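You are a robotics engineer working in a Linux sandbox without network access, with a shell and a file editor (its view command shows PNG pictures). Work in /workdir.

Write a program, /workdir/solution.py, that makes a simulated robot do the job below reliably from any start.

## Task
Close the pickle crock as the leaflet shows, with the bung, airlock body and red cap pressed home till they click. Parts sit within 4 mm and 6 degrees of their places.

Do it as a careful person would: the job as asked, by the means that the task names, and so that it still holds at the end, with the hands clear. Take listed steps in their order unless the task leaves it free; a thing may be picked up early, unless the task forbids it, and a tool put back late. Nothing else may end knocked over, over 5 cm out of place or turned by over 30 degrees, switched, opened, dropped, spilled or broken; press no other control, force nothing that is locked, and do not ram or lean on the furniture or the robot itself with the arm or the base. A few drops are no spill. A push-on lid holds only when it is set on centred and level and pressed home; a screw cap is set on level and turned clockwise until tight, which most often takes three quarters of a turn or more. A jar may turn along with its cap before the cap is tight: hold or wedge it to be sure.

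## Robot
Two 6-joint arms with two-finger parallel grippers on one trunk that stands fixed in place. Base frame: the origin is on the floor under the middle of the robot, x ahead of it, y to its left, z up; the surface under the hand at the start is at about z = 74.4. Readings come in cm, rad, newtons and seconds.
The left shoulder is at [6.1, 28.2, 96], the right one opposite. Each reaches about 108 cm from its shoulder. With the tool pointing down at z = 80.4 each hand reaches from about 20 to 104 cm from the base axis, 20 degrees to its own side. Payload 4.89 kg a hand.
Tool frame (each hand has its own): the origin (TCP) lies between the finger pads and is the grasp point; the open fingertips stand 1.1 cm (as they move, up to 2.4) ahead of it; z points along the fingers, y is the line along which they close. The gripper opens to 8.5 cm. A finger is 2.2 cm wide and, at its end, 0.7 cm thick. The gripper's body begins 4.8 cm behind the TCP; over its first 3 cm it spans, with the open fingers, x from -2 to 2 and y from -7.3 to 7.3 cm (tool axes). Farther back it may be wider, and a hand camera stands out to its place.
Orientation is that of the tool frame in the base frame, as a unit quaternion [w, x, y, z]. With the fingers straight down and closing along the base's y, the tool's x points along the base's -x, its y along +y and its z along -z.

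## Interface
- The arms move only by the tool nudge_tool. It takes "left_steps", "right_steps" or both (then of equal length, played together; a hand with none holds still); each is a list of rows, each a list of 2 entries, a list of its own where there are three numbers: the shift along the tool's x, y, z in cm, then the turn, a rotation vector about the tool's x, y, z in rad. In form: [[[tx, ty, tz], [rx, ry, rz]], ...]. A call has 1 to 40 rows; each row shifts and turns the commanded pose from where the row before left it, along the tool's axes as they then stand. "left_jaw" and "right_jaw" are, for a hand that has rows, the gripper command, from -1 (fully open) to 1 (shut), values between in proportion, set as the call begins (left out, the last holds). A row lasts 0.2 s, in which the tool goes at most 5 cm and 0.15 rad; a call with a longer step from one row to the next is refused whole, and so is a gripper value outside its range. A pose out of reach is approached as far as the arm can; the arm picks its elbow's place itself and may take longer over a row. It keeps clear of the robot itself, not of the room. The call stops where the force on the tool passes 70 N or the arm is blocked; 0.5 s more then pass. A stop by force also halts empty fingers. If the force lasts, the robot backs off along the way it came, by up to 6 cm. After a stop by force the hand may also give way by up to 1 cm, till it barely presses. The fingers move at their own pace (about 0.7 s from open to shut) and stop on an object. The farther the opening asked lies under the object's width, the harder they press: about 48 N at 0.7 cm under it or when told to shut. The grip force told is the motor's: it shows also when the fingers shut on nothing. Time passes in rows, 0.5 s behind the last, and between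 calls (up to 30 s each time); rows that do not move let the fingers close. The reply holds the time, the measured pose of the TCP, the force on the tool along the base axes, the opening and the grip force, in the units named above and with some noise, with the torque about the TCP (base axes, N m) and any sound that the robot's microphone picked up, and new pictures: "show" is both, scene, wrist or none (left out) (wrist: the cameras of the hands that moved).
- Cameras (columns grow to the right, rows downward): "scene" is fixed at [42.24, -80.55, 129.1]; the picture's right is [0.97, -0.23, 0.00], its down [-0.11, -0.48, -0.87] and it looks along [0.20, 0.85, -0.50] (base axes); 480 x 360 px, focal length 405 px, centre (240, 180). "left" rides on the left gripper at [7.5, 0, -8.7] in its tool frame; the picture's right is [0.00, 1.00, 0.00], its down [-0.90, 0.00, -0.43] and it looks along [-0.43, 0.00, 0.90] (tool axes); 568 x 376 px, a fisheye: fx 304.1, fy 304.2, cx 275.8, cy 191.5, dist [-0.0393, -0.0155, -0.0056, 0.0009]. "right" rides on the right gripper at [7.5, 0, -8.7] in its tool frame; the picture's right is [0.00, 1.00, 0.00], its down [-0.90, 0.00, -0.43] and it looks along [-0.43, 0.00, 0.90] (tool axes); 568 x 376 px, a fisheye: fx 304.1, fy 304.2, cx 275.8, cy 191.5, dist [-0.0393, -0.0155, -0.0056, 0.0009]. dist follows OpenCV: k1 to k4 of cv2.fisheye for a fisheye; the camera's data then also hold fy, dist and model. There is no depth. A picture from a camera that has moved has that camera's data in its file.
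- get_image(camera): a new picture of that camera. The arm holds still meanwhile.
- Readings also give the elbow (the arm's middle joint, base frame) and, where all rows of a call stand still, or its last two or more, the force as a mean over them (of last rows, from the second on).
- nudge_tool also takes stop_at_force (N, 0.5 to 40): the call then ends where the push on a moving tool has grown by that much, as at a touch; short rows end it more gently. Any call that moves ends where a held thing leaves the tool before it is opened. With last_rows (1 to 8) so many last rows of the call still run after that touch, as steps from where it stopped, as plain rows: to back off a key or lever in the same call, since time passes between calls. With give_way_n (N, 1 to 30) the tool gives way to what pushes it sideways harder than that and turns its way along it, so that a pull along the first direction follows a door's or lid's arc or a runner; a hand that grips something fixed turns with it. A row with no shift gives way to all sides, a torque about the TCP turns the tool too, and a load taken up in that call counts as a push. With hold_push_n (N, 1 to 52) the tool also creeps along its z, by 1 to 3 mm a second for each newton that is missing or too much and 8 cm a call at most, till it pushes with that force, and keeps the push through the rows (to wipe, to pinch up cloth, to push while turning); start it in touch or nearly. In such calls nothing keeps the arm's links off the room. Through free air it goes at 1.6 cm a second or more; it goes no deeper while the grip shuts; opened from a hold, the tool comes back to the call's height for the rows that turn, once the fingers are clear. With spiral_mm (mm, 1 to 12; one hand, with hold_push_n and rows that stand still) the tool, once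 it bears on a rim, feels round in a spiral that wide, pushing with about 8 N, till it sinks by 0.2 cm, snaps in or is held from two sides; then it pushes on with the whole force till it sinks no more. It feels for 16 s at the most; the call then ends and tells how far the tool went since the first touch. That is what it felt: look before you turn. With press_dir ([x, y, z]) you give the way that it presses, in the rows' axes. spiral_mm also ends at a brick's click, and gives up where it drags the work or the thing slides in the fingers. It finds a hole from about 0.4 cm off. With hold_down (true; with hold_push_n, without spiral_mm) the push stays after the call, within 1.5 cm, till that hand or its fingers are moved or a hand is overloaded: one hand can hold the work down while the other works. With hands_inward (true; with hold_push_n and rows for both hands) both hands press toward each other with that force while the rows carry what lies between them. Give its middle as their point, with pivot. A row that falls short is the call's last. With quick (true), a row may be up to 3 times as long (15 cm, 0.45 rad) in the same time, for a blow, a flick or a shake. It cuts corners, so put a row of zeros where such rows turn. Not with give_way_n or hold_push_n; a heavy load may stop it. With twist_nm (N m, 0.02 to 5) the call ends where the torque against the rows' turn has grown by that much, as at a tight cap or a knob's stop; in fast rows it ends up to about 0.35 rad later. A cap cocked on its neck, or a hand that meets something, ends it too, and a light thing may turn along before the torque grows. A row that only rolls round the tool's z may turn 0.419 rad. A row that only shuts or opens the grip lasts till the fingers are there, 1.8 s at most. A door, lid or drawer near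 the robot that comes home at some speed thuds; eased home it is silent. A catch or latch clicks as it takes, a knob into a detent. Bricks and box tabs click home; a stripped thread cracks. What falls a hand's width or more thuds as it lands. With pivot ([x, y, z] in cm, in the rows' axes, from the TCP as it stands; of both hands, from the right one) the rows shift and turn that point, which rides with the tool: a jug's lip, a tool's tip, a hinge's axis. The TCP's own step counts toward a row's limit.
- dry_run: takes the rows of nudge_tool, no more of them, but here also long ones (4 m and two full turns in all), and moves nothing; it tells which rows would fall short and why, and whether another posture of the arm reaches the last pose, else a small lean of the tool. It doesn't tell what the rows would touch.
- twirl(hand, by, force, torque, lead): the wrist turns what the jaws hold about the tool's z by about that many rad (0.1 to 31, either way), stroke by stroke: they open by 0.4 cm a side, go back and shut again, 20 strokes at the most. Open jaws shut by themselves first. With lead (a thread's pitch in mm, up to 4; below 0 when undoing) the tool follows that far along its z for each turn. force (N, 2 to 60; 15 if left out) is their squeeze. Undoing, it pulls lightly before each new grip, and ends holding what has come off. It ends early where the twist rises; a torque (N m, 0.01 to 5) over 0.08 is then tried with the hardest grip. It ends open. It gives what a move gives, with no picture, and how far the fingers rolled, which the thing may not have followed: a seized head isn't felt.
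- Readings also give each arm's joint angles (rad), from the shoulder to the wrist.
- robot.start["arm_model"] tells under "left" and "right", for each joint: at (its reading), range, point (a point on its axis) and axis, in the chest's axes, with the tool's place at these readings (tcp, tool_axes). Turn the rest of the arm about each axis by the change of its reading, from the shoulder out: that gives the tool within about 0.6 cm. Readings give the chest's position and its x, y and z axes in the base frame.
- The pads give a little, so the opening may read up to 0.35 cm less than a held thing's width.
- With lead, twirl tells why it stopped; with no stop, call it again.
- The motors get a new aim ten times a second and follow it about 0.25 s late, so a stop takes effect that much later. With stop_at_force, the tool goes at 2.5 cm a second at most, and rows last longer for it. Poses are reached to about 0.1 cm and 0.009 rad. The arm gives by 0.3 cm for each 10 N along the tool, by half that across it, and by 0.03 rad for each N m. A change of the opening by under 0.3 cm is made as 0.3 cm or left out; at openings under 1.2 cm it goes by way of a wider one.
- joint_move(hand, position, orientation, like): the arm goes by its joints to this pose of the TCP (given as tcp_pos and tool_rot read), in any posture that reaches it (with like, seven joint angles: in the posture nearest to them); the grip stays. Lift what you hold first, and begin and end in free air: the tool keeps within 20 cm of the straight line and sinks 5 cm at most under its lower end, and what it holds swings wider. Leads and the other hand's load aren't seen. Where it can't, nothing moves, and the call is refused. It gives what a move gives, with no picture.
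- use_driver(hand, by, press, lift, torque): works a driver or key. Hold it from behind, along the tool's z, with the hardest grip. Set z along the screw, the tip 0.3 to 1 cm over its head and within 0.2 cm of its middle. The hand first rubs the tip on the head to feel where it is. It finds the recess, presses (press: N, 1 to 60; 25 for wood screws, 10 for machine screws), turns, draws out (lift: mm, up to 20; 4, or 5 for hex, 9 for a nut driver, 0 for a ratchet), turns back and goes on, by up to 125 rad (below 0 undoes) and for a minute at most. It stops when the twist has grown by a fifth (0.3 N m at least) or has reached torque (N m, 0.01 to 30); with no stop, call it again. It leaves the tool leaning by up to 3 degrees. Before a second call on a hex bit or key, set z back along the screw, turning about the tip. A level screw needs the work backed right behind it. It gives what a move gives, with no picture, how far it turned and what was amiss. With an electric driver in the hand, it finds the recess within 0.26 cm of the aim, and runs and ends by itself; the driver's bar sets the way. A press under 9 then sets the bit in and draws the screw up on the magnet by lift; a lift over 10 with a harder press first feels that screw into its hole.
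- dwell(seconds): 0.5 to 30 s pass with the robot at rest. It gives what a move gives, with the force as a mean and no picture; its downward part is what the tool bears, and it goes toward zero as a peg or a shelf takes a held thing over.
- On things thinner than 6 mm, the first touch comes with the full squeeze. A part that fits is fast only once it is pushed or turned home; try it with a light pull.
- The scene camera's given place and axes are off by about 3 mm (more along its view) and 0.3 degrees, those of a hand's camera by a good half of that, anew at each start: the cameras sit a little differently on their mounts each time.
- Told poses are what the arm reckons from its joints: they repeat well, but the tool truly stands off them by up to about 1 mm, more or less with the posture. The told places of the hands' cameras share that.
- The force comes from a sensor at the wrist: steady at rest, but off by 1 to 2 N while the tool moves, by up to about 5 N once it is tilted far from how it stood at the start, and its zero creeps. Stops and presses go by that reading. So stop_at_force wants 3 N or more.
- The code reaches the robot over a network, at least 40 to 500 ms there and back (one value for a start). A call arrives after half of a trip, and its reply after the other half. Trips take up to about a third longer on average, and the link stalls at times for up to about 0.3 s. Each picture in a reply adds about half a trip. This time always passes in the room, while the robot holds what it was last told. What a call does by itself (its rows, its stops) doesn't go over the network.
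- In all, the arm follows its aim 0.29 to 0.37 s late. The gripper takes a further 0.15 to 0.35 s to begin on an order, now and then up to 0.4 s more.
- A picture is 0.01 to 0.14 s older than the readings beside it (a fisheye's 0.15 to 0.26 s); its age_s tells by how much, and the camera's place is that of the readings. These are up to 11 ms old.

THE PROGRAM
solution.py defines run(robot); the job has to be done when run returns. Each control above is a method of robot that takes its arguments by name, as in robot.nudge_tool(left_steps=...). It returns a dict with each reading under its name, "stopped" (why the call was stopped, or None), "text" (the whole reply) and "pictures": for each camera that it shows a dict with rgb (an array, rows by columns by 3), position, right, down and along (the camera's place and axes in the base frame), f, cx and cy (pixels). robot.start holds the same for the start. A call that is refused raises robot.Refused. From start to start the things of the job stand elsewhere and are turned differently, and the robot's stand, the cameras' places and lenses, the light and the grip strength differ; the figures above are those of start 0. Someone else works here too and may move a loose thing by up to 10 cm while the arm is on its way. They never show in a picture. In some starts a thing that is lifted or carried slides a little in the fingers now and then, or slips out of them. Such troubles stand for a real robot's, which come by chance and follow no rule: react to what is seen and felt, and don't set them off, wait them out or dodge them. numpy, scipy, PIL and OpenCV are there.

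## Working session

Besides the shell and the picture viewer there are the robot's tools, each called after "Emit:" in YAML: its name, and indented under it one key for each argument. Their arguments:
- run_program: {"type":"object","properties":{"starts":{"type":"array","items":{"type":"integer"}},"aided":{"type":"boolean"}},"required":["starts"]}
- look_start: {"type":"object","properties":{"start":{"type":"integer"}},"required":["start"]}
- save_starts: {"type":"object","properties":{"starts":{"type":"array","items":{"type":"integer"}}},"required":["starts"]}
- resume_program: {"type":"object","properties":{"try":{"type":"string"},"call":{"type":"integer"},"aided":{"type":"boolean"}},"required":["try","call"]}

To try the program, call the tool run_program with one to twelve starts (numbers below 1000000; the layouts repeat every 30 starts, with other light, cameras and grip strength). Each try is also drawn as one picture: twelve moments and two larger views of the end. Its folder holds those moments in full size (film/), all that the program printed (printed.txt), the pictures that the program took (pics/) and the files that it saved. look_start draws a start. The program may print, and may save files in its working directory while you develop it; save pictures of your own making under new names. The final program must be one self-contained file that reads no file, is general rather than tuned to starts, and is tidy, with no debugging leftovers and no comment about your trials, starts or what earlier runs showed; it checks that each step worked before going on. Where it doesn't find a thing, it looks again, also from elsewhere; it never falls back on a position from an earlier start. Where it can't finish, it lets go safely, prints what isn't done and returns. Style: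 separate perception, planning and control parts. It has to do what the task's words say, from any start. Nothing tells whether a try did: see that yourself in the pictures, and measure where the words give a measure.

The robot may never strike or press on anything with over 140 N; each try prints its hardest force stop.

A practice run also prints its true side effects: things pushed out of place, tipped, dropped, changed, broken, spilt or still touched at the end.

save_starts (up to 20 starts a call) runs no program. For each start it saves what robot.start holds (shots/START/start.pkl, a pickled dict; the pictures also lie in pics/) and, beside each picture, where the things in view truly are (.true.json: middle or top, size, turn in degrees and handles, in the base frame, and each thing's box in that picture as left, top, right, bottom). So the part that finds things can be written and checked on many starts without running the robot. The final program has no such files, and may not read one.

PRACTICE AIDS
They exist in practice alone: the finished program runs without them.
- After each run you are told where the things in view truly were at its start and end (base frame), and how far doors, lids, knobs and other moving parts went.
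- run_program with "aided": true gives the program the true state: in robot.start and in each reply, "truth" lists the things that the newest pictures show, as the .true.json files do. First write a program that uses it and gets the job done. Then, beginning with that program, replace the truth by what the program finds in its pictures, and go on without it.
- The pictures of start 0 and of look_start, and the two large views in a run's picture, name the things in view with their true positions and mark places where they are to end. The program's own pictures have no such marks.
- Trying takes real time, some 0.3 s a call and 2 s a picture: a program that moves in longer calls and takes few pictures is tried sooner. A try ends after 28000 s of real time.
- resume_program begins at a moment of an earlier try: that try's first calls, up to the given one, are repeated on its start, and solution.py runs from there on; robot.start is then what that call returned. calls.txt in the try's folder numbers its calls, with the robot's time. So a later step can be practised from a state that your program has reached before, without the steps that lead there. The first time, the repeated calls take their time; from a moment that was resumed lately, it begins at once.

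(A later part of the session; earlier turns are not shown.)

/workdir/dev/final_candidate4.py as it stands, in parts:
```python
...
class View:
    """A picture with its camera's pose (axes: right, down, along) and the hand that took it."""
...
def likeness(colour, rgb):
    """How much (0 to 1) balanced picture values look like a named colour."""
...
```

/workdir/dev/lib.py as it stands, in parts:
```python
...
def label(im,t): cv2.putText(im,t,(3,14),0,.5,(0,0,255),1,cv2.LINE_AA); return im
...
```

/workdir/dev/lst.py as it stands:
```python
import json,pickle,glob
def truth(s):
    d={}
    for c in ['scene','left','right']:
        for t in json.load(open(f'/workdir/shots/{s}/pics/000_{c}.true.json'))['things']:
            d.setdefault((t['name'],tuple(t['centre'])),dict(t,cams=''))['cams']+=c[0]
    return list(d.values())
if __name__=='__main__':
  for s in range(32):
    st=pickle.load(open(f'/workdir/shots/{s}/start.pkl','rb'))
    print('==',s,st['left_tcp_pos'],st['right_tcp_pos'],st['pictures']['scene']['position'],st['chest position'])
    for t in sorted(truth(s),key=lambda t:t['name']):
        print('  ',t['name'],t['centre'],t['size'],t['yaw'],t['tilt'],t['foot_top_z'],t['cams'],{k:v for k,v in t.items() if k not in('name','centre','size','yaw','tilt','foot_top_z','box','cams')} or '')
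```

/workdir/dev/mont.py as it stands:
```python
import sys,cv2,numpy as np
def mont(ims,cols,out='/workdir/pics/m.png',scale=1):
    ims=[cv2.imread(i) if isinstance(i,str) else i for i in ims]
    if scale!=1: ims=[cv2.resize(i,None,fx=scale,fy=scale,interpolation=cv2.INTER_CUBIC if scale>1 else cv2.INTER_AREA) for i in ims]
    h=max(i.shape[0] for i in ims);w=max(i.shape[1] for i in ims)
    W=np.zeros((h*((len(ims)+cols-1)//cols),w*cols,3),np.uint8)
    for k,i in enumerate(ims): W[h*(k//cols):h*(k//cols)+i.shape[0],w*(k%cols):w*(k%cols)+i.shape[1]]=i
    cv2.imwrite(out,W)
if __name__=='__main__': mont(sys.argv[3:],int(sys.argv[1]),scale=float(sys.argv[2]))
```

Emit:
run_program:
  starts: [930020,930021,930022,930023,930024,930025,930026,930027,930028,930029]

```text
start 930020: the program ran to its end; ended at 362 s after 164 calls; force stops 0; side effects: none; picture: runs/051_start930020/film.png
truly, at the start (base frame, cm): pickle crock middle [67.0, 4.4, 80.4], turned 104.0 degrees; brine plate middle [50.7, 24.6, 75.6], turned -22.0 degrees; crock weight middle [63.6, 29.5, 73.9], turned -85.0 degrees; crock weight middle [52.4, 38.2, 73.9], turned -174.0 degrees; crock gasket middle [79.5, 34.2, 73.5], turned 5.0 degrees; crock lid middle [72.2, -16.9, 74.5], turned -81.0 degrees; airlock float middle [57.5, -14.7, 74.7], turned 9.0 degrees; rubber bung middle [45.2, 1.1, 74.3], turned 47.0 degrees; airlock body middle [49.9, -34.3, 74.8], turned -43.0 degrees; airlock cap middle [43.7, -19.1, 73.8], turned -154.0 degrees; airlock holder middle [61.3, -30.8, 74.3], turned -95.0 degrees
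truly, at the end (base frame, cm): pickle crock middle [67.1, 4.4, 80.4], turned 104.0 degrees; crock lid middle [67.1, 4.4, 88.4], turned -66.0 degrees; airlock float middle [67.2, 4.5, 94.0], turned 26.0 degrees; rubber bung middle [67.1, 4.4, 89.9], turned 61.0 degrees; airlock body middle [67.1, 4.4, 92.8], turned -134.0 degrees; airlock cap middle [67.1, 4.4, 96.2], turned -137.0 degrees
The crock is closed.

start 930021: the program ran to its end; ended at 501 s after 201 calls; force stops 0; side effects: none; picture: runs/051_start930021/film.png
truly, at the start (base frame, cm): pickle crock middle [74.9, 10.6, 81.4], turned -105.0 degrees; brine plate middle [68.6, 28.7, 76.6], turned -121.0 degrees; crock weight middle [52.6, 30.8, 75.0], turned 20.0 degrees; crock weight middle [95.4, 40.8, 75.0], turned 43.0 degrees; crock gasket middle [85.1, 27.3, 74.6], turned -93.0 degrees; crock lid middle [84.3, -10.1, 75.6], turned -30.0 degrees; airlock float middle [57.3, -25.5, 75.7], turned 115.0 degrees; rubber bung middle [70.7, -12.0, 75.4], turned -46.0 degrees; airlock body middle [63.0, -18.7, 75.9], turned 67.0 degrees; airlock cap middle [49.4, -0.5, 74.8], turned 104.0 degrees; airlock holder middle [71.7, -22.7, 75.3], turned -95.0 degrees
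truly, at the end (base frame, cm): pickle crock middle [74.9, 10.6, 81.4], turned -105.0 degrees; crock gasket middle [75.0, 10.8, 87.6], turned -107.0 degrees; crock lid middle [75.0, 10.7, 89.5], turned -120.0 degrees; airlock float middle [75.2, 10.7, 95.0], turned 137.0 degrees; rubber bung middle [75.0, 10.7, 91.0], turned -30.0 degrees; airlock body middle [75.0, 10.7, 93.8], turned -135.0 degrees; airlock cap middle [75.0, 10.7, 97.2], turned 121.0 degrees
Looking again: the float is no longer where it was seen.
The crock is closed.

start 930022: the program ran to its end; ended at 422 s after 183 calls; force stops 0; side effects: none; picture: runs/051_start930022/film.png
truly, at the start (base frame, cm): pickle crock middle [64.1, 12.1, 82.3], turned -99.0 degrees; brine plate middle [52.5, 28.2, 77.5], turned 100.0 degrees; crock weight middle [84.2, 52.6, 75.8], turned -25.0 degrees; crock weight middle [71.6, 49.9, 75.8], turned 75.0 degrees; crock gasket middle [82.9, 35.4, 75.4], turned 1.0 degrees; crock lid middle [91.4, 13.1, 76.4], turned -64.0 degrees; airlock float middle [70.0, 27.4, 76.6], turned -107.0 degrees; rubber bung middle [96.2, -2.0, 76.2], turned -2.0 degrees; airlock body middle [79.1, 3.6, 76.7], turned -172.0 degrees; airlock cap middle [55.1, -7.0, 75.7], turned -18.0 degrees
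truly, at the end (base frame, cm): pickle crock middle [64.1, 12.1, 82.3], turned -99.0 degrees; crock gasket middle [64.0, 12.0, 88.4], turned -14.0 degrees; crock lid middle [64.1, 12.1, 90.3], turned -65.0 degrees; airlock float middle [64.1, 12.2, 95.9], turned -135.0 degrees; rubber bung middle [64.1, 12.1, 91.8], turned 15.0 degrees; airlock body middle [64.1, 12.1, 94.7], turned -136.0 degrees; airlock cap middle [64.1, 12.1, 98.1], turned -3.0 degrees
The crock is closed.

start 930023: the program ran to its end; ended at 408 s after 173 calls; force stops 0; side effects: none; picture: runs/051_start930023/film.png
truly, at the start (base frame, cm): pickle crock middle [79.5, -4.1, 80.6], turned 78.0 degrees; brine plate middle [60.3, 15.6, 75.8], turned -97.0 degrees; crock weight middle [49.2, 4.5, 74.2], turned 20.0 degrees; crock weight middle [89.7, 28.7, 74.2], turned -120.0 degrees; crock gasket middle [86.3, 15.0, 73.8], turned -77.0 degrees; crock lid middle [82.4, -25.9, 74.8], turned -104.0 degrees; airlock float middle [57.7, -9.7, 74.9], turned 127.0 degrees; rubber bung middle [64.0, -5.1, 74.6], turned -98.0 degrees; airlock body middle [70.2, -23.4, 75.1], turned 47.0 degrees; airlock cap middle [56.1, -33.3, 74.0], turned 53.0 degrees; airlock holder middle [68.5, -33.5, 74.5], turned -101.0 degrees
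truly, at the end (base frame, cm): pickle crock middle [79.5, -4.1, 80.6], turned 78.0 degrees; brine plate middle [79.6, -4.1, 83.3], turned -112.0 degrees; crock weight middle [79.6, -4.2, 83.9], turned 35.0 degrees; crock weight middle [79.7, -4.1, 82.2], turned -136.0 degrees; crock gasket middle [79.5, -4.0, 86.8], turned -91.0 degrees; crock lid middle [79.6, -4.0, 88.7], turned -89.0 degrees; airlock float middle [79.7, -4.1, 94.3], turned 130.0 degrees; rubber bung middle [79.6, -4.0, 90.2], turned -127.0 degrees; airlock body middle [79.6, -4.0, 93.1], turned -152.0 degrees; airlock cap middle [79.6, -4.0, 96.5], turned 67.0 degrees
The crock is closed.

start 930024: the program ran to its end; ended at 441 s after 187 calls; force stops 0; side effects: none; picture: runs/051_start930024/film.png
truly, at the start (base frame, cm): pickle crock middle [83.5, 10.7, 81.5], turned 7.0 degrees; brine plate middle [72.1, 30.4, 76.7], turned -78.0 degrees; crock weight middle [77.0, 49.3, 75.0], turned 163.0 degrees; crock weight middle [93.2, 46.9, 75.0], turned -124.0 degrees; crock gasket middle [88.9, 32.1, 74.6], turned -77.0 degrees; crock lid middle [97.1, -4.5, 75.6], turned -172.0 degrees; airlock float middle [83.5, -3.6, 75.8], turned -54.0 degrees; rubber bung middle [102.8, 11.2, 75.4], turned -156.0 degrees; airlock body middle [64.4, 15.5, 75.9], turned 76.0 degrees; airlock cap middle [76.1, -9.4, 74.9], turned -126.0 degrees
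truly, at the end (base frame, cm): pickle crock middle [83.5, 10.7, 81.5], turned 7.0 degrees; crock gasket middle [83.6, 10.8, 87.6], turned -91.0 degrees; crock lid middle [83.6, 10.5, 89.5], turned -172.0 degrees; rubber bung middle [83.6, 10.5, 91.0], turned -143.0 degrees; airlock body middle [83.6, 10.5, 93.9], turned 89.0 degrees; airlock cap middle [83.6, 10.5, 97.3], turned -111.0 degrees
The crock is closed.

start 930025: the program ran to its end; ended at 442 s after 185 calls; force stops 0; side effects: none; picture: runs/051_start930025/film.png
truly, at the start (base frame, cm): pickle crock middle [77.3, -2.4, 81.5], turned -6.0 degrees; brine plate middle [59.8, 8.7, 76.7], turned 120.0 degrees; crock weight middle [67.7, 36.5, 75.0], turned -34.0 degrees; crock weight middle [88.9, 34.3, 75.0], turned -83.0 degrees; crock gasket middle [87.9, 20.1, 74.6], turned -6.0 degrees; crock lid middle [92.1, -20.5, 75.6], turned -88.0 degrees; airlock float middle [95.1, -36.7, 75.8], turned -45.0 degrees; rubber bung middle [69.8, -26.1, 75.4], turned 82.0 degrees; airlock body middle [51.8, -22.3, 75.9], turned -60.0 degrees; airlock cap middle [80.0, -25.3, 74.9], turned -123.0 degrees
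truly, at the end (base frame, cm): pickle crock middle [77.4, -2.4, 81.5], turned -6.0 degrees; brine plate middle [77.5, -2.3, 84.2], turned 165.0 degrees; crock weight middle [77.4, -2.4, 83.0], turned -65.0 degrees; crock weight middle [77.4, -2.2, 84.7], turned -105.0 degrees; crock gasket middle [77.4, -2.3, 87.6], turned -20.0 degrees; crock lid middle [77.4, -2.3, 89.5], turned -72.0 degrees; airlock float middle [77.5, -2.3, 95.1], turned -28.0 degrees; rubber bung middle [77.4, -2.3, 91.0], turned 94.0 degrees; airlock body middle [77.4, -2.3, 93.9], turned -151.0 degrees; airlock cap middle [77.4, -2.3, 97.3], turned 179.0 degrees
Looking again: the weight slipped out of the fingers.
The crock is closed.

start 930026: the program ran to its end; ended at 461 s after 202 calls; force stops 0; side effects: none; picture: runs/051_start930026/film.png
truly, at the start (base frame, cm): pickle crock middle [76.9, 3.6, 81.7], turned -168.0 degrees; brine plate middle [52.8, 18.9, 76.9], turned -2.0 degrees; crock weight middle [62.2, 45.8, 75.2], turned -4.0 degrees; crock weight middle [70.2, 20.9, 75.2], turned -174.0 degrees; crock gasket middle [83.8, 29.0, 74.8], turned -111.0 degrees; crock lid middle [75.4, -17.8, 75.8], turned 7.0 degrees; airlock float middle [60.7, -40.5, 76.0], turned 174.0 degrees; rubber bung middle [60.1, 0.0, 75.6], turned 66.0 degrees; airlock body middle [92.7, -8.0, 76.1], turned 7.0 degrees; airlock cap middle [50.2, -10.6, 75.1], turned -62.0 degrees
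truly, at the end (base frame, cm): pickle crock middle [76.9, 3.6, 81.7], turned -168.0 degrees; brine plate middle [76.9, 3.8, 84.4], turned -4.0 degrees; crock weight middle [76.9, 3.8, 84.9], turned -32.0 degrees; crock weight middle [76.9, 3.9, 83.2], turned -163.0 degrees; crock gasket middle [76.9, 3.7, 87.8], turned -126.0 degrees; crock lid middle [76.9, 3.8, 89.7], turned -23.0 degrees; airlock float middle [77.0, 3.7, 95.3], turned -158.0 degrees; rubber bung middle [76.9, 3.8, 91.2], turned 66.0 degrees; airlock body middle [76.9, 3.7, 94.1], turned -133.0 degrees; airlock cap middle [76.9, 3.7, 97.5], turned -47.0 degrees
Looking again: the fingers did not get hold of the weight.
The crock is closed.

start 930027: the program ran to its end; ended at 496 s after 183 calls; force stops 0; side effects: none; picture: runs/051_start930027/film.png
truly, at the start (base frame, cm): pickle crock middle [84.4, 11.2, 80.3], turned 83.0 degrees; brine plate middle [61.1, 10.4, 75.5], turned -110.0 degrees; crock weight middle [81.3, 49.9, 73.9], turned 142.0 degrees; crock weight middle [63.6, 46.4, 73.9], turned -15.0 degrees; crock gasket middle [77.4, 31.9, 73.5], turned -108.0 degrees; crock lid middle [91.0, -6.9, 74.5], turned -82.0 degrees; airlock float middle [71.9, 1.1, 74.6], turned -111.0 degrees; rubber bung middle [94.3, -18.9, 74.3], turned 23.0 degrees; airlock body middle [75.6, -12.6, 74.8], turned 160.0 degrees; airlock cap middle [51.5, -8.3, 73.7], turned -131.0 degrees
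truly, at the end (base frame, cm): pickle crock middle [84.4, 11.2, 80.3], turned 83.0 degrees; crock gasket middle [84.4, 11.3, 86.5], turned -122.0 degrees; crock lid middle [84.5, 11.2, 88.4], turned -64.0 degrees; airlock float middle [84.5, 11.2, 93.9], turned -113.0 degrees; rubber bung middle [84.5, 11.2, 89.9], turned 32.0 degrees; airlock body middle [84.5, 11.2, 92.7], turned -137.0 degrees; airlock cap middle [84.5, 11.2, 96.2], turned -117.0 degrees
The crock is closed.

start 930028: the program ran to its end; ended at 641 s after 258 calls; force stops 0; side effects: none; picture: runs/051_start930028/film.png
truly, at the start (base frame, cm): pickle crock middle [70.3, 9.7, 80.4], turned -83.0 degrees; brine plate middle [51.2, 22.2, 75.6], turned 128.0 degrees; crock weight middle [65.3, 24.6, 73.9], turned -19.0 degrees; crock weight middle [52.5, 37.6, 73.9], turned -150.0 degrees; crock gasket middle [71.9, 41.4, 73.5], turned 33.0 degrees; crock lid middle [78.5, -7.5, 74.5], turned 97.0 degrees; airlock float middle [57.0, 11.5, 74.7], turned -50.0 degrees; rubber bung middle [82.2, 11.6, 74.3], turned -34.0 degrees; airlock body middle [87.9, -27.6, 74.8], turned -51.0 degrees; airlock cap middle [63.2, -11.3, 73.8], turned -96.0 degrees; airlock holder middle [77.9, -20.1, 74.3], turned -80.0 degrees
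truly, at the end (base frame, cm): pickle crock middle [70.3, 9.7, 80.4], turned -83.0 degrees; crock lid middle [70.3, 9.8, 88.4], turned 112.0 degrees; airlock float middle [70.4, 9.8, 94.0], turned -49.0 degrees; rubber bung middle [70.3, 9.8, 89.9], turned -16.0 degrees; airlock body middle [70.3, 9.8, 92.8], turned -136.0 degrees; airlock cap middle [70.3, 9.8, 96.2], turned -80.0 degrees
Looking again: the fingers did not get hold of the weight.
Looking again: the gasket slipped out of the fingers.
Looking again: the gasket slipped out of the fingers.
The crock is closed.

start 930029: the program ran to its end; ended at 407 s after 183 calls; force stops 0; side effects: none; picture: runs/051_start930029/film.png
truly, at the start (base frame, cm): pickle crock middle [74.2, -6.4, 81.0], turned 17.0 degrees; brine plate middle [53.4, -1.4, 76.2], turned -147.0 degrees; crock weight middle [59.4, 14.1, 74.6], turned -88.0 degrees; crock weight middle [59.8, 38.4, 74.6], turned -82.0 degrees; crock gasket middle [78.0, 12.0, 74.2], turned -89.0 degrees; crock lid middle [84.4, -23.2, 75.2], turned -88.0 degrees; airlock float middle [89.0, -10.4, 75.3], turned -88.0 degrees; rubber bung middle [59.0, -44.6, 75.0], turned -67.0 degrees; airlock body middle [58.9, -13.6, 75.5], turned 24.0 degrees; airlock cap middle [63.4, -27.7, 74.4], turned 85.0 degrees; airlock holder middle [72.2, -38.0, 74.9], turned -85.0 degrees
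truly, at the end (base frame, cm): pickle crock middle [74.2, -6.4, 81.0], turned 17.0 degrees; brine plate middle [74.2, -6.4, 83.7], turned -102.0 degrees; crock weight middle [74.2, -6.4, 82.6], turned -105.0 degrees; crock weight middle [74.2, -6.5, 84.3], turned -127.0 degrees; crock gasket middle [74.2, -6.2, 87.2], turned -89.0 degrees; crock lid middle [74.3, -6.4, 89.1], turned -73.0 degrees; airlock float middle [74.4, -6.4, 94.7], turned 166.0 degrees; rubber bung middle [74.3, -6.4, 90.6], turned -36.0 degrees; airlock body middle [74.3, -6.4, 93.5], turned -151.0 degrees; airlock cap middle [74.4, -6.5, 96.9], turned 98.0 degrees
The crock is closed.
```

```bash
cd /workdir && cat dev/inside.py; for r in 049 050 051; do RUN=$r dev/py inside.py; cp pics/m.png pics/inside_$r.png; done; ls runs/050_start930012; for d in runs/049_* runs/050_* runs/051_*; do echo $d $(grep -ci click $d/calls.txt); done | head -40; head -5 runs/050_start930012/calls.txt | cut -c1-300
```

```text
from lib import *
import os
ims=[]
def blob(v,c):
    n,lab,st,cen=cv2.connectedComponentsWithStats((likeness(c,v.colours)>.5).astype(np.uint8))
    if n<2: return 0,None
    k=1+st[1:,4].argmax(); return st[k,4],tuple(cen[k].tolist())
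for d in sorted(glob.glob('/workdir/runs/'+os.environ['RUN']+'_*')):
    fs=sorted([f for f in glob.glob(d+'/pics/*.png') if 'scene' not in f],key=lambda f:int(f.split('/')[-1].split('_')[0]))
    for f in fs:
        im=cv2.imread(f); v=View({'rgb':im[...,::-1].copy()},None); a,c=blob(v,'blue')
        if a>1200 and abs(c[0]-276)>40: A=cv2.getRectSubPix(im,(300,300),(c[0],c[1]+15))
    B=cv2.imread(fs[-2])[40:340,186:366]
    ims.append(label(np.hstack([A,B]),d[-6:]))
mont(ims,4)
calls.txt
film
film.png
pics
printed.txt
solution.py
runs/049_start930000 0
runs/049_start930001 0
runs/049_start930002 0
runs/049_start930003 0
runs/049_start930004 0
runs/049_start930005 0
runs/049_start930006 0
runs/049_start930007 0
runs/049_start930008 0
runs/049_start930009 0
runs/050_start930010 0
runs/050_start930011 0
runs/050_start930012 0
runs/050_start930013 0
runs/050_start930014 0
runs/050_start930015 0
runs/050_start930016 0
runs/050_start930017 0
runs/050_start930018 0
runs/050_start930019 0
runs/051_start930020 0
runs/051_start930021 0
runs/051_start930022 0
runs/051_start930023 0
runs/051_start930024 0
runs/051_start930025 0
runs/051_start930026 0
runs/051_start930027 0
runs/051_start930028 0
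runs/051_start930029 0
1 2.5 s nudge_tool
2 4.9 s nudge_tool
3 7.5 s nudge_tool
4 9.9 s nudge_tool
5 11.6 s nudge_tool
```

View /workdir/pics/inside_049.png

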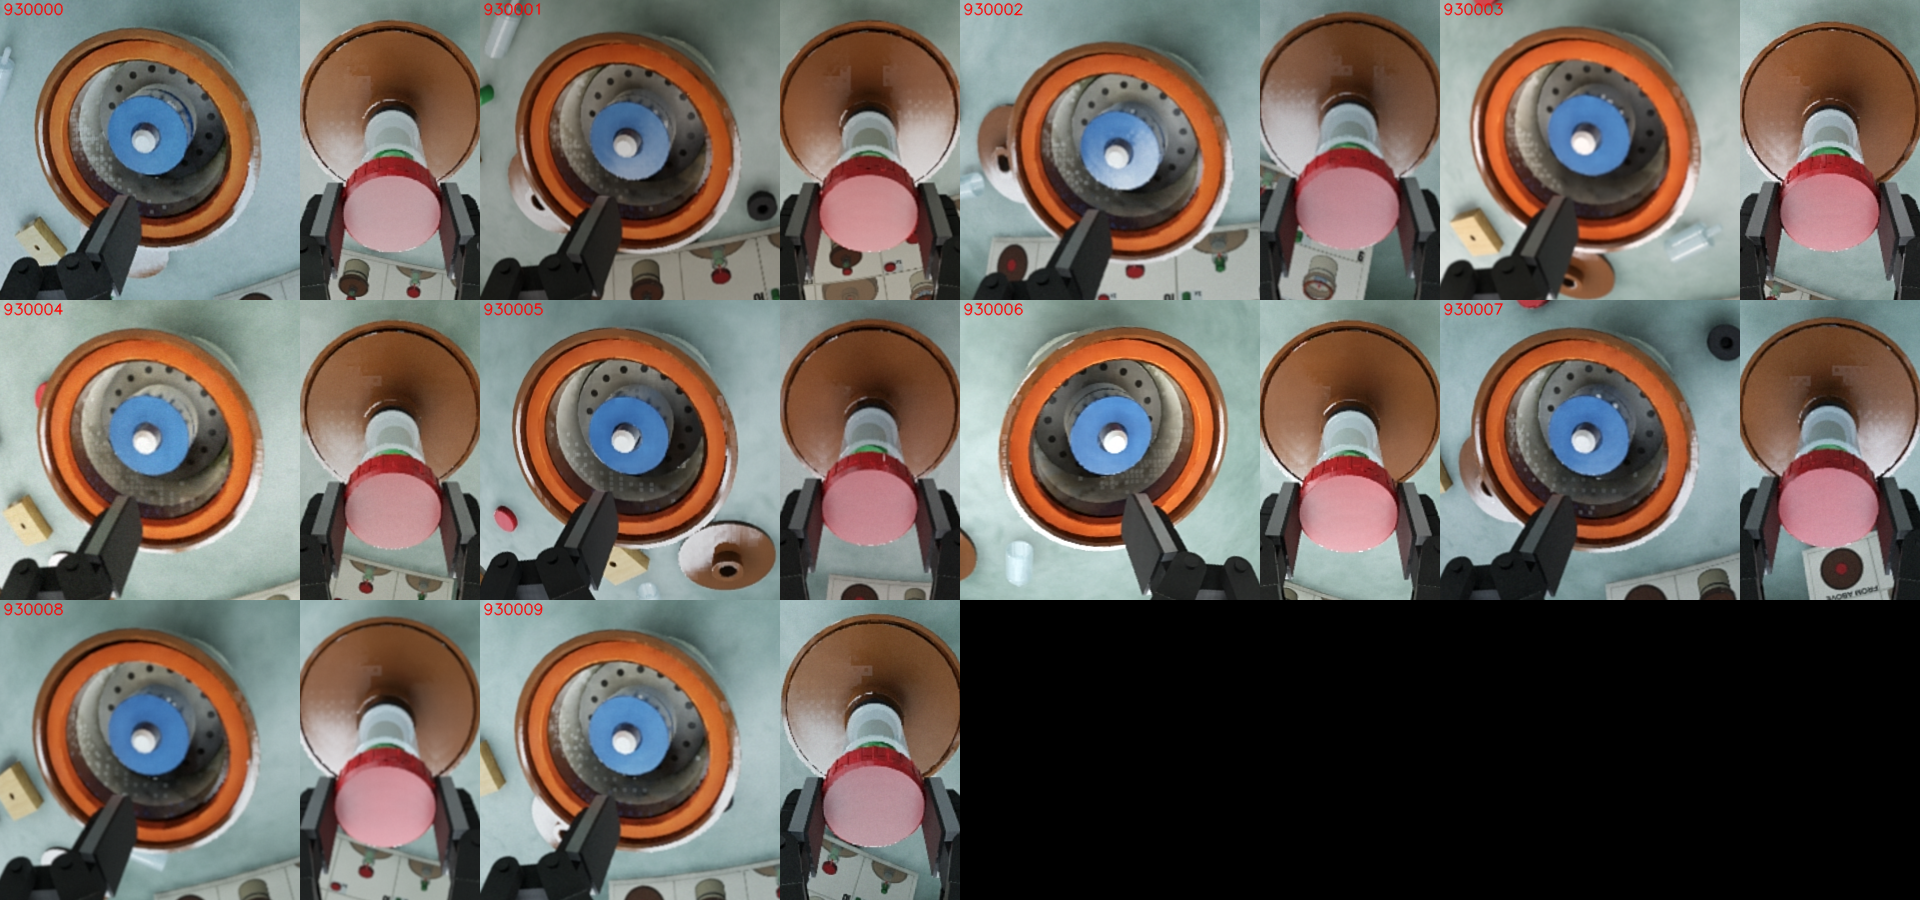

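View /workdir/pics/inside_050.png

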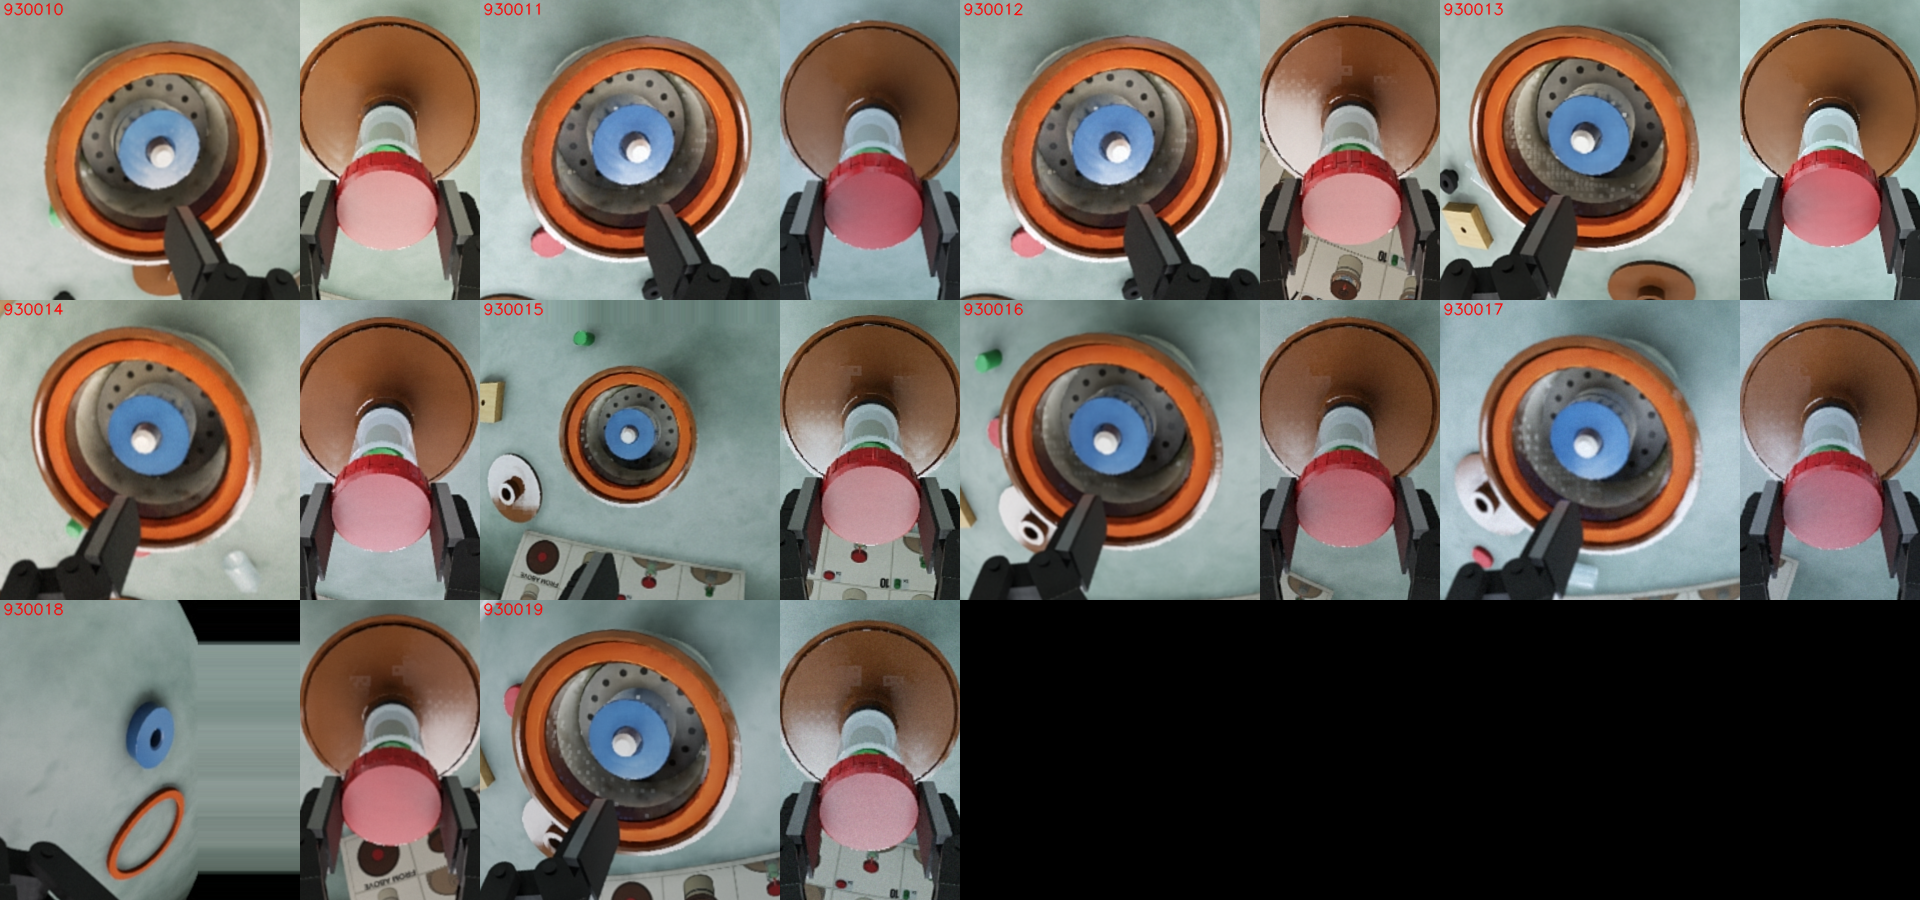

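View /workdir/pics/inside_051.png

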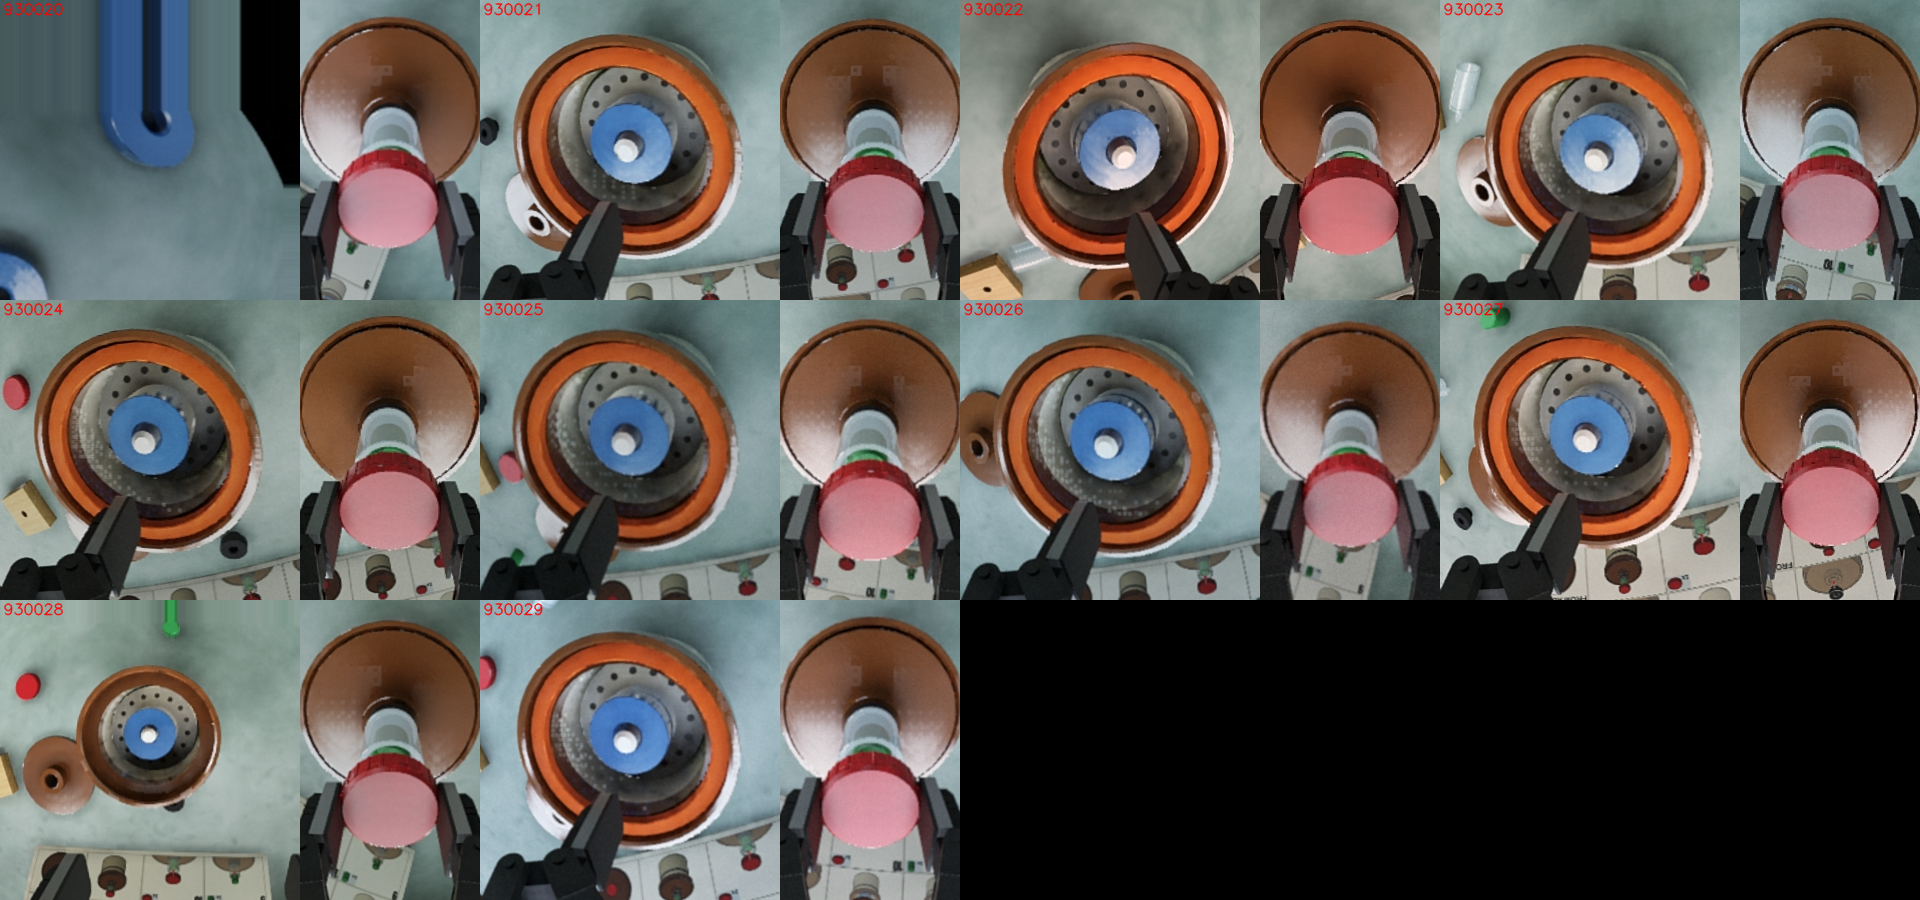

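View /workdir/runs/051_start930028/film.png

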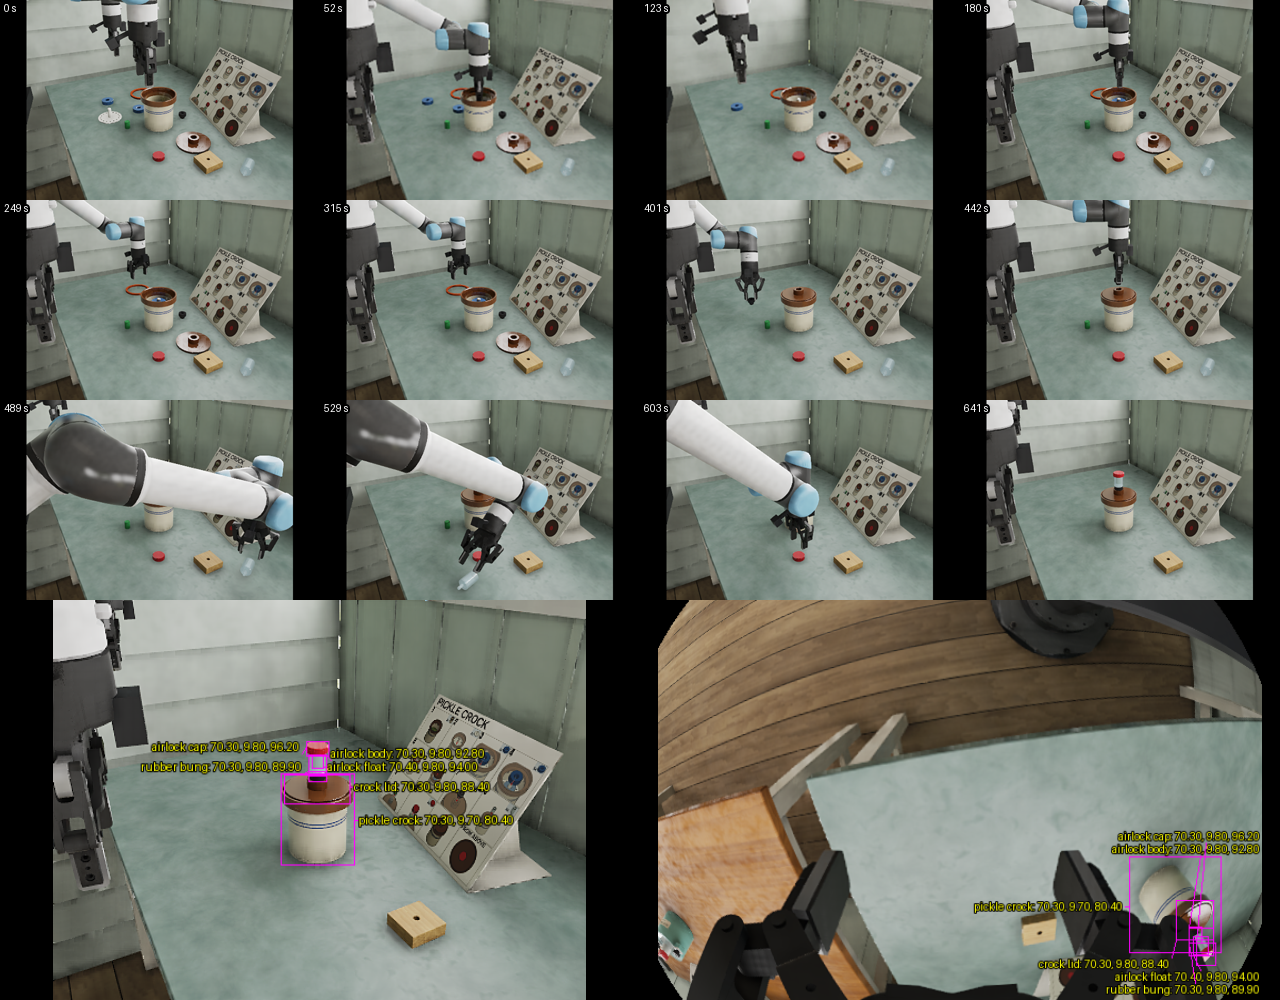

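```bash
cd /workdir && cat > /tmp/p.py <<'E'
from lib import *
ims=[]
for s in ('930012','930018','930020','930028'):
    d=glob.glob('/workdir/runs/05*_start'+s)[0]
    fs=sorted([f for f in glob.glob(d+'/pics/*.png') if 'scene' not in f],key=lambda f:int(f.split('/')[-1].split('_')[0]))
    keep=[]
    for f in fs:
        im=cv2.imread(f); v=View({'rgb':im[...,::-1].copy()},None)
        if (likeness('blue',v.colours)>.5).sum()>1200 and (likeness('orange',v.colours)>.5).sum()>3000: keep.append((f,im))
    for f,im in keep[-2:]: ims.append(label(im,s+' '+f.split('/')[-1]))
mont(ims,2)
E
dev/py; cmp solution.py dev/final_candidate4.py && cmp solution.py runs/051_start930029/solution.py && echo "tested file is the final file"; cat runs/049_*/printed.txt runs/050_*/printed.txt runs/051_*/printed.txt | sort | uniq -c; grep -l slipped runs/049_*/printed.txt runs/050_*/printed.txt runs/051_*/printed.txt | wc -l
```

```text
tested file is the final file
      2 Looking again: the airlock body is no longer where it was seen.
      1 Looking again: the brine plate is no longer where it was seen.
      1 Looking again: the fingers did not get hold of the bung.
      2 Looking again: the fingers did not get hold of the weight.
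      2 Looking again: the float is no longer where it was seen.
      1 Looking again: the float slipped out of the fingers.
      2 Looking again: the gasket slipped out of the fingers.
      1 Looking again: the lid is no longer where it was seen.
      2 Looking again: the weight is no longer where it was seen.
      2 Looking again: the weight slipped out of the fingers.
     30 The crock is closed.
4
```

View /workdir/pics/m.png

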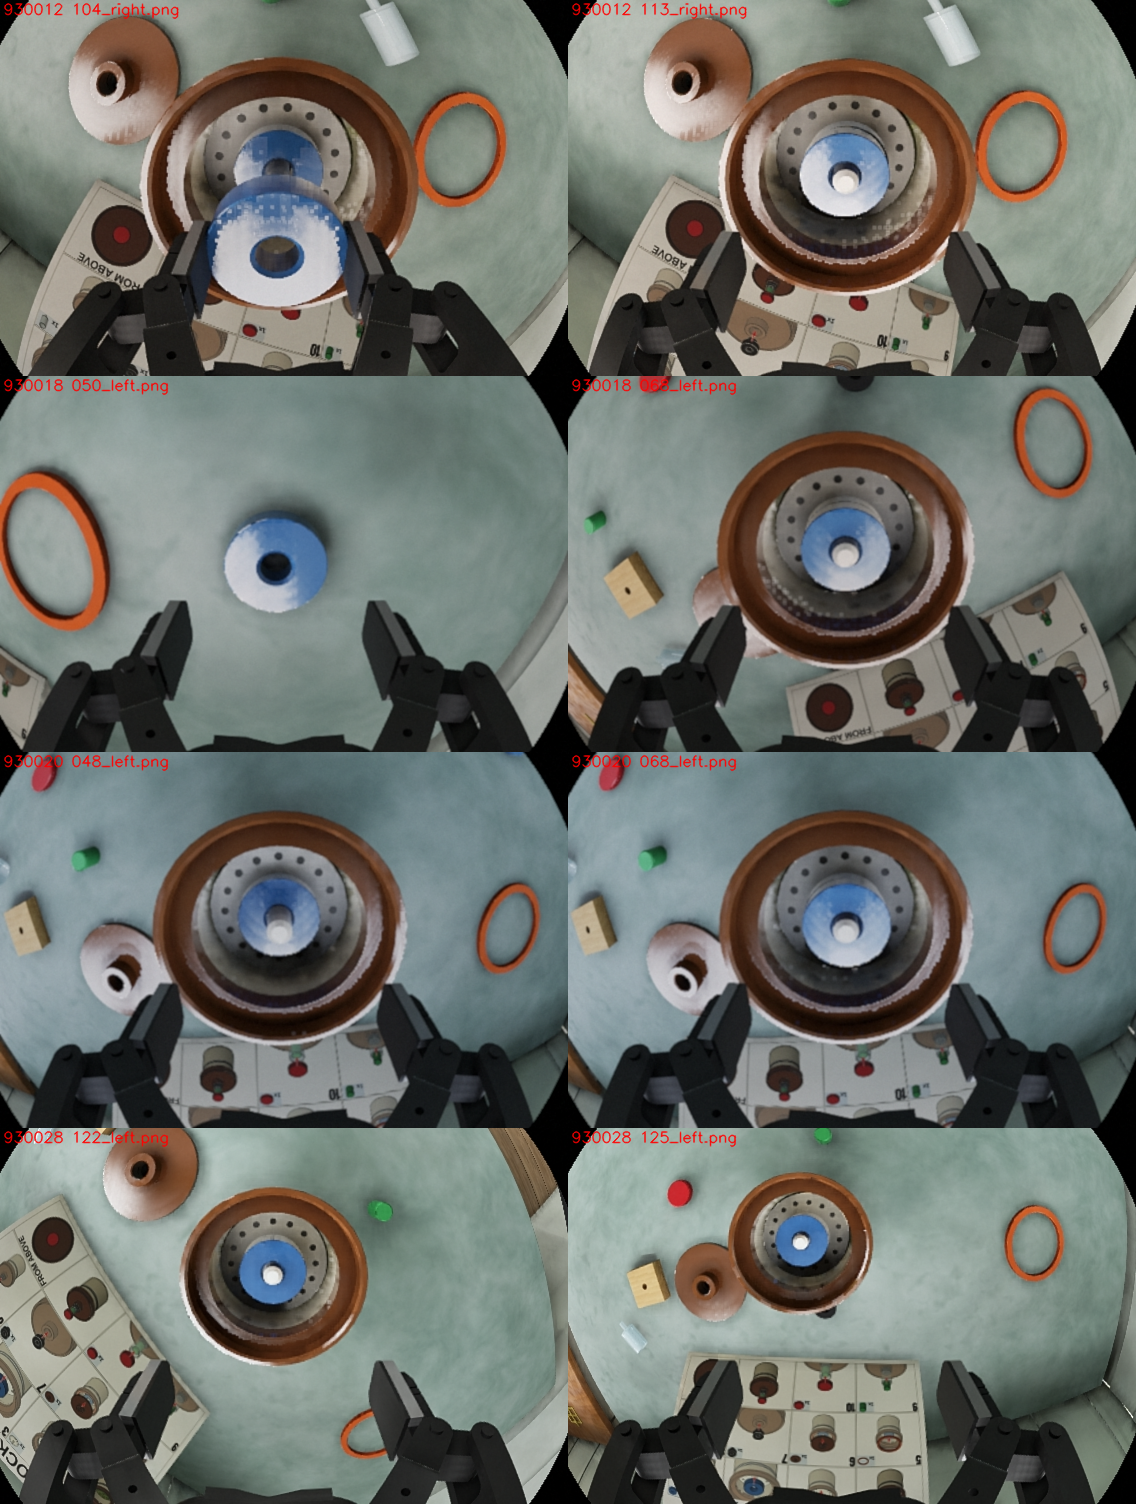

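```bash
cd /workdir && cat > /tmp/p.py <<'E'
from lib import *
ims=[]
for s,first in (('930020',69),('930028',128)):
    d=glob.glob('/workdir/runs/05*_start'+s)[0]
    n=lambda f:int(f.split('/')[-1].split('_')[0])
    fs=sorted([f for f in glob.glob(d+'/pics/*.png') if 'scene' not in f and n(f)>=first],key=n)
    cnt=[(likeness('orange',View({'rgb':cv2.imread(f)[...,::-1].copy()},None).colours)>.5).sum() for f in fs]
    k=int(np.argmax(cnt))
    for f in fs[max(k-1,0):k+2]: ims.append(label(cv2.imread(f),s+' '+f.split('/')[-1]))
mont(ims,3)
E
dev/py
```

```text
(no output)
```

View /workdir/pics/m.png

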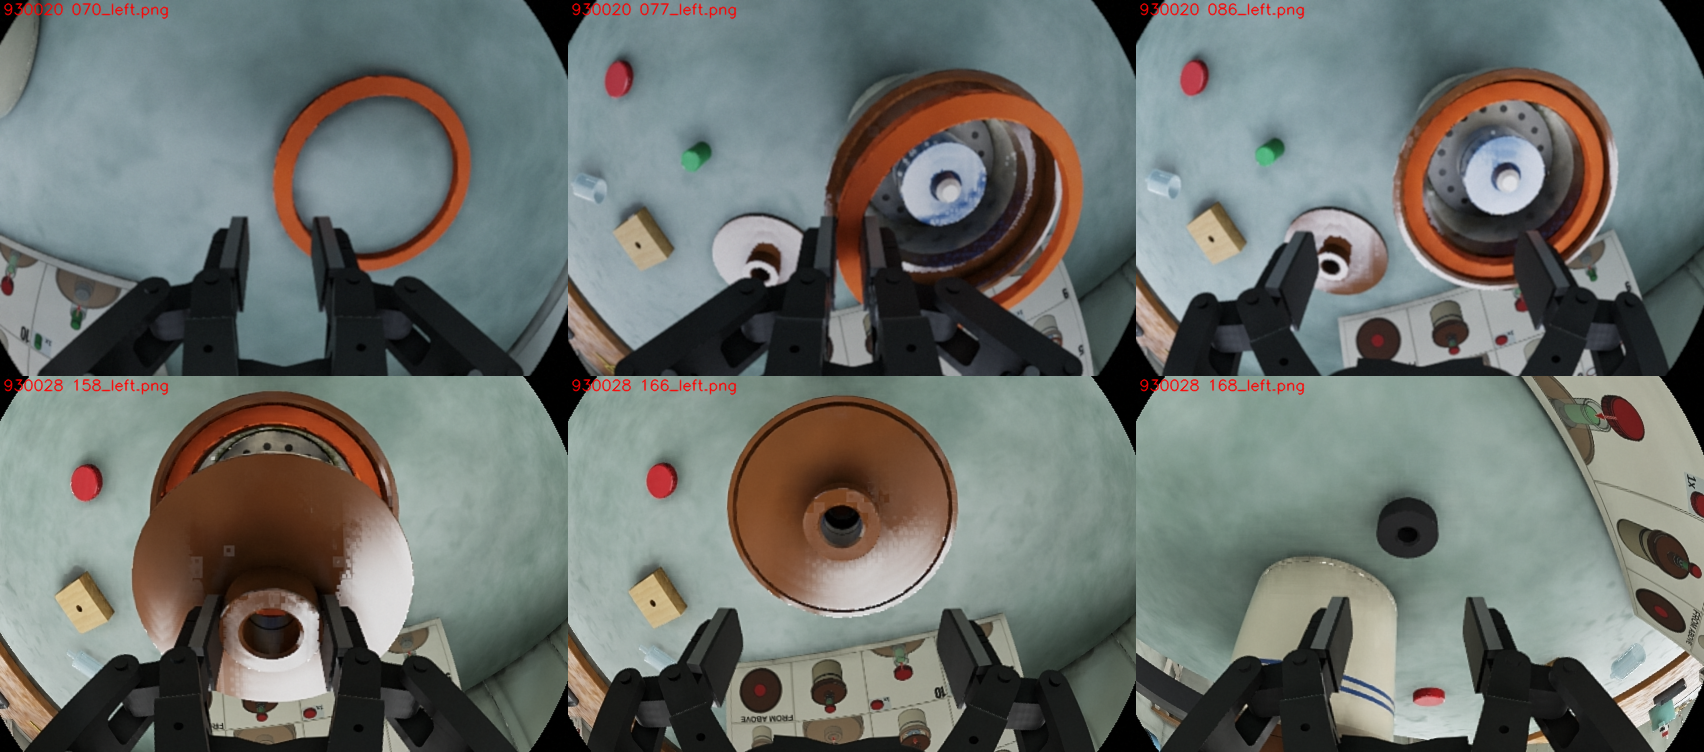

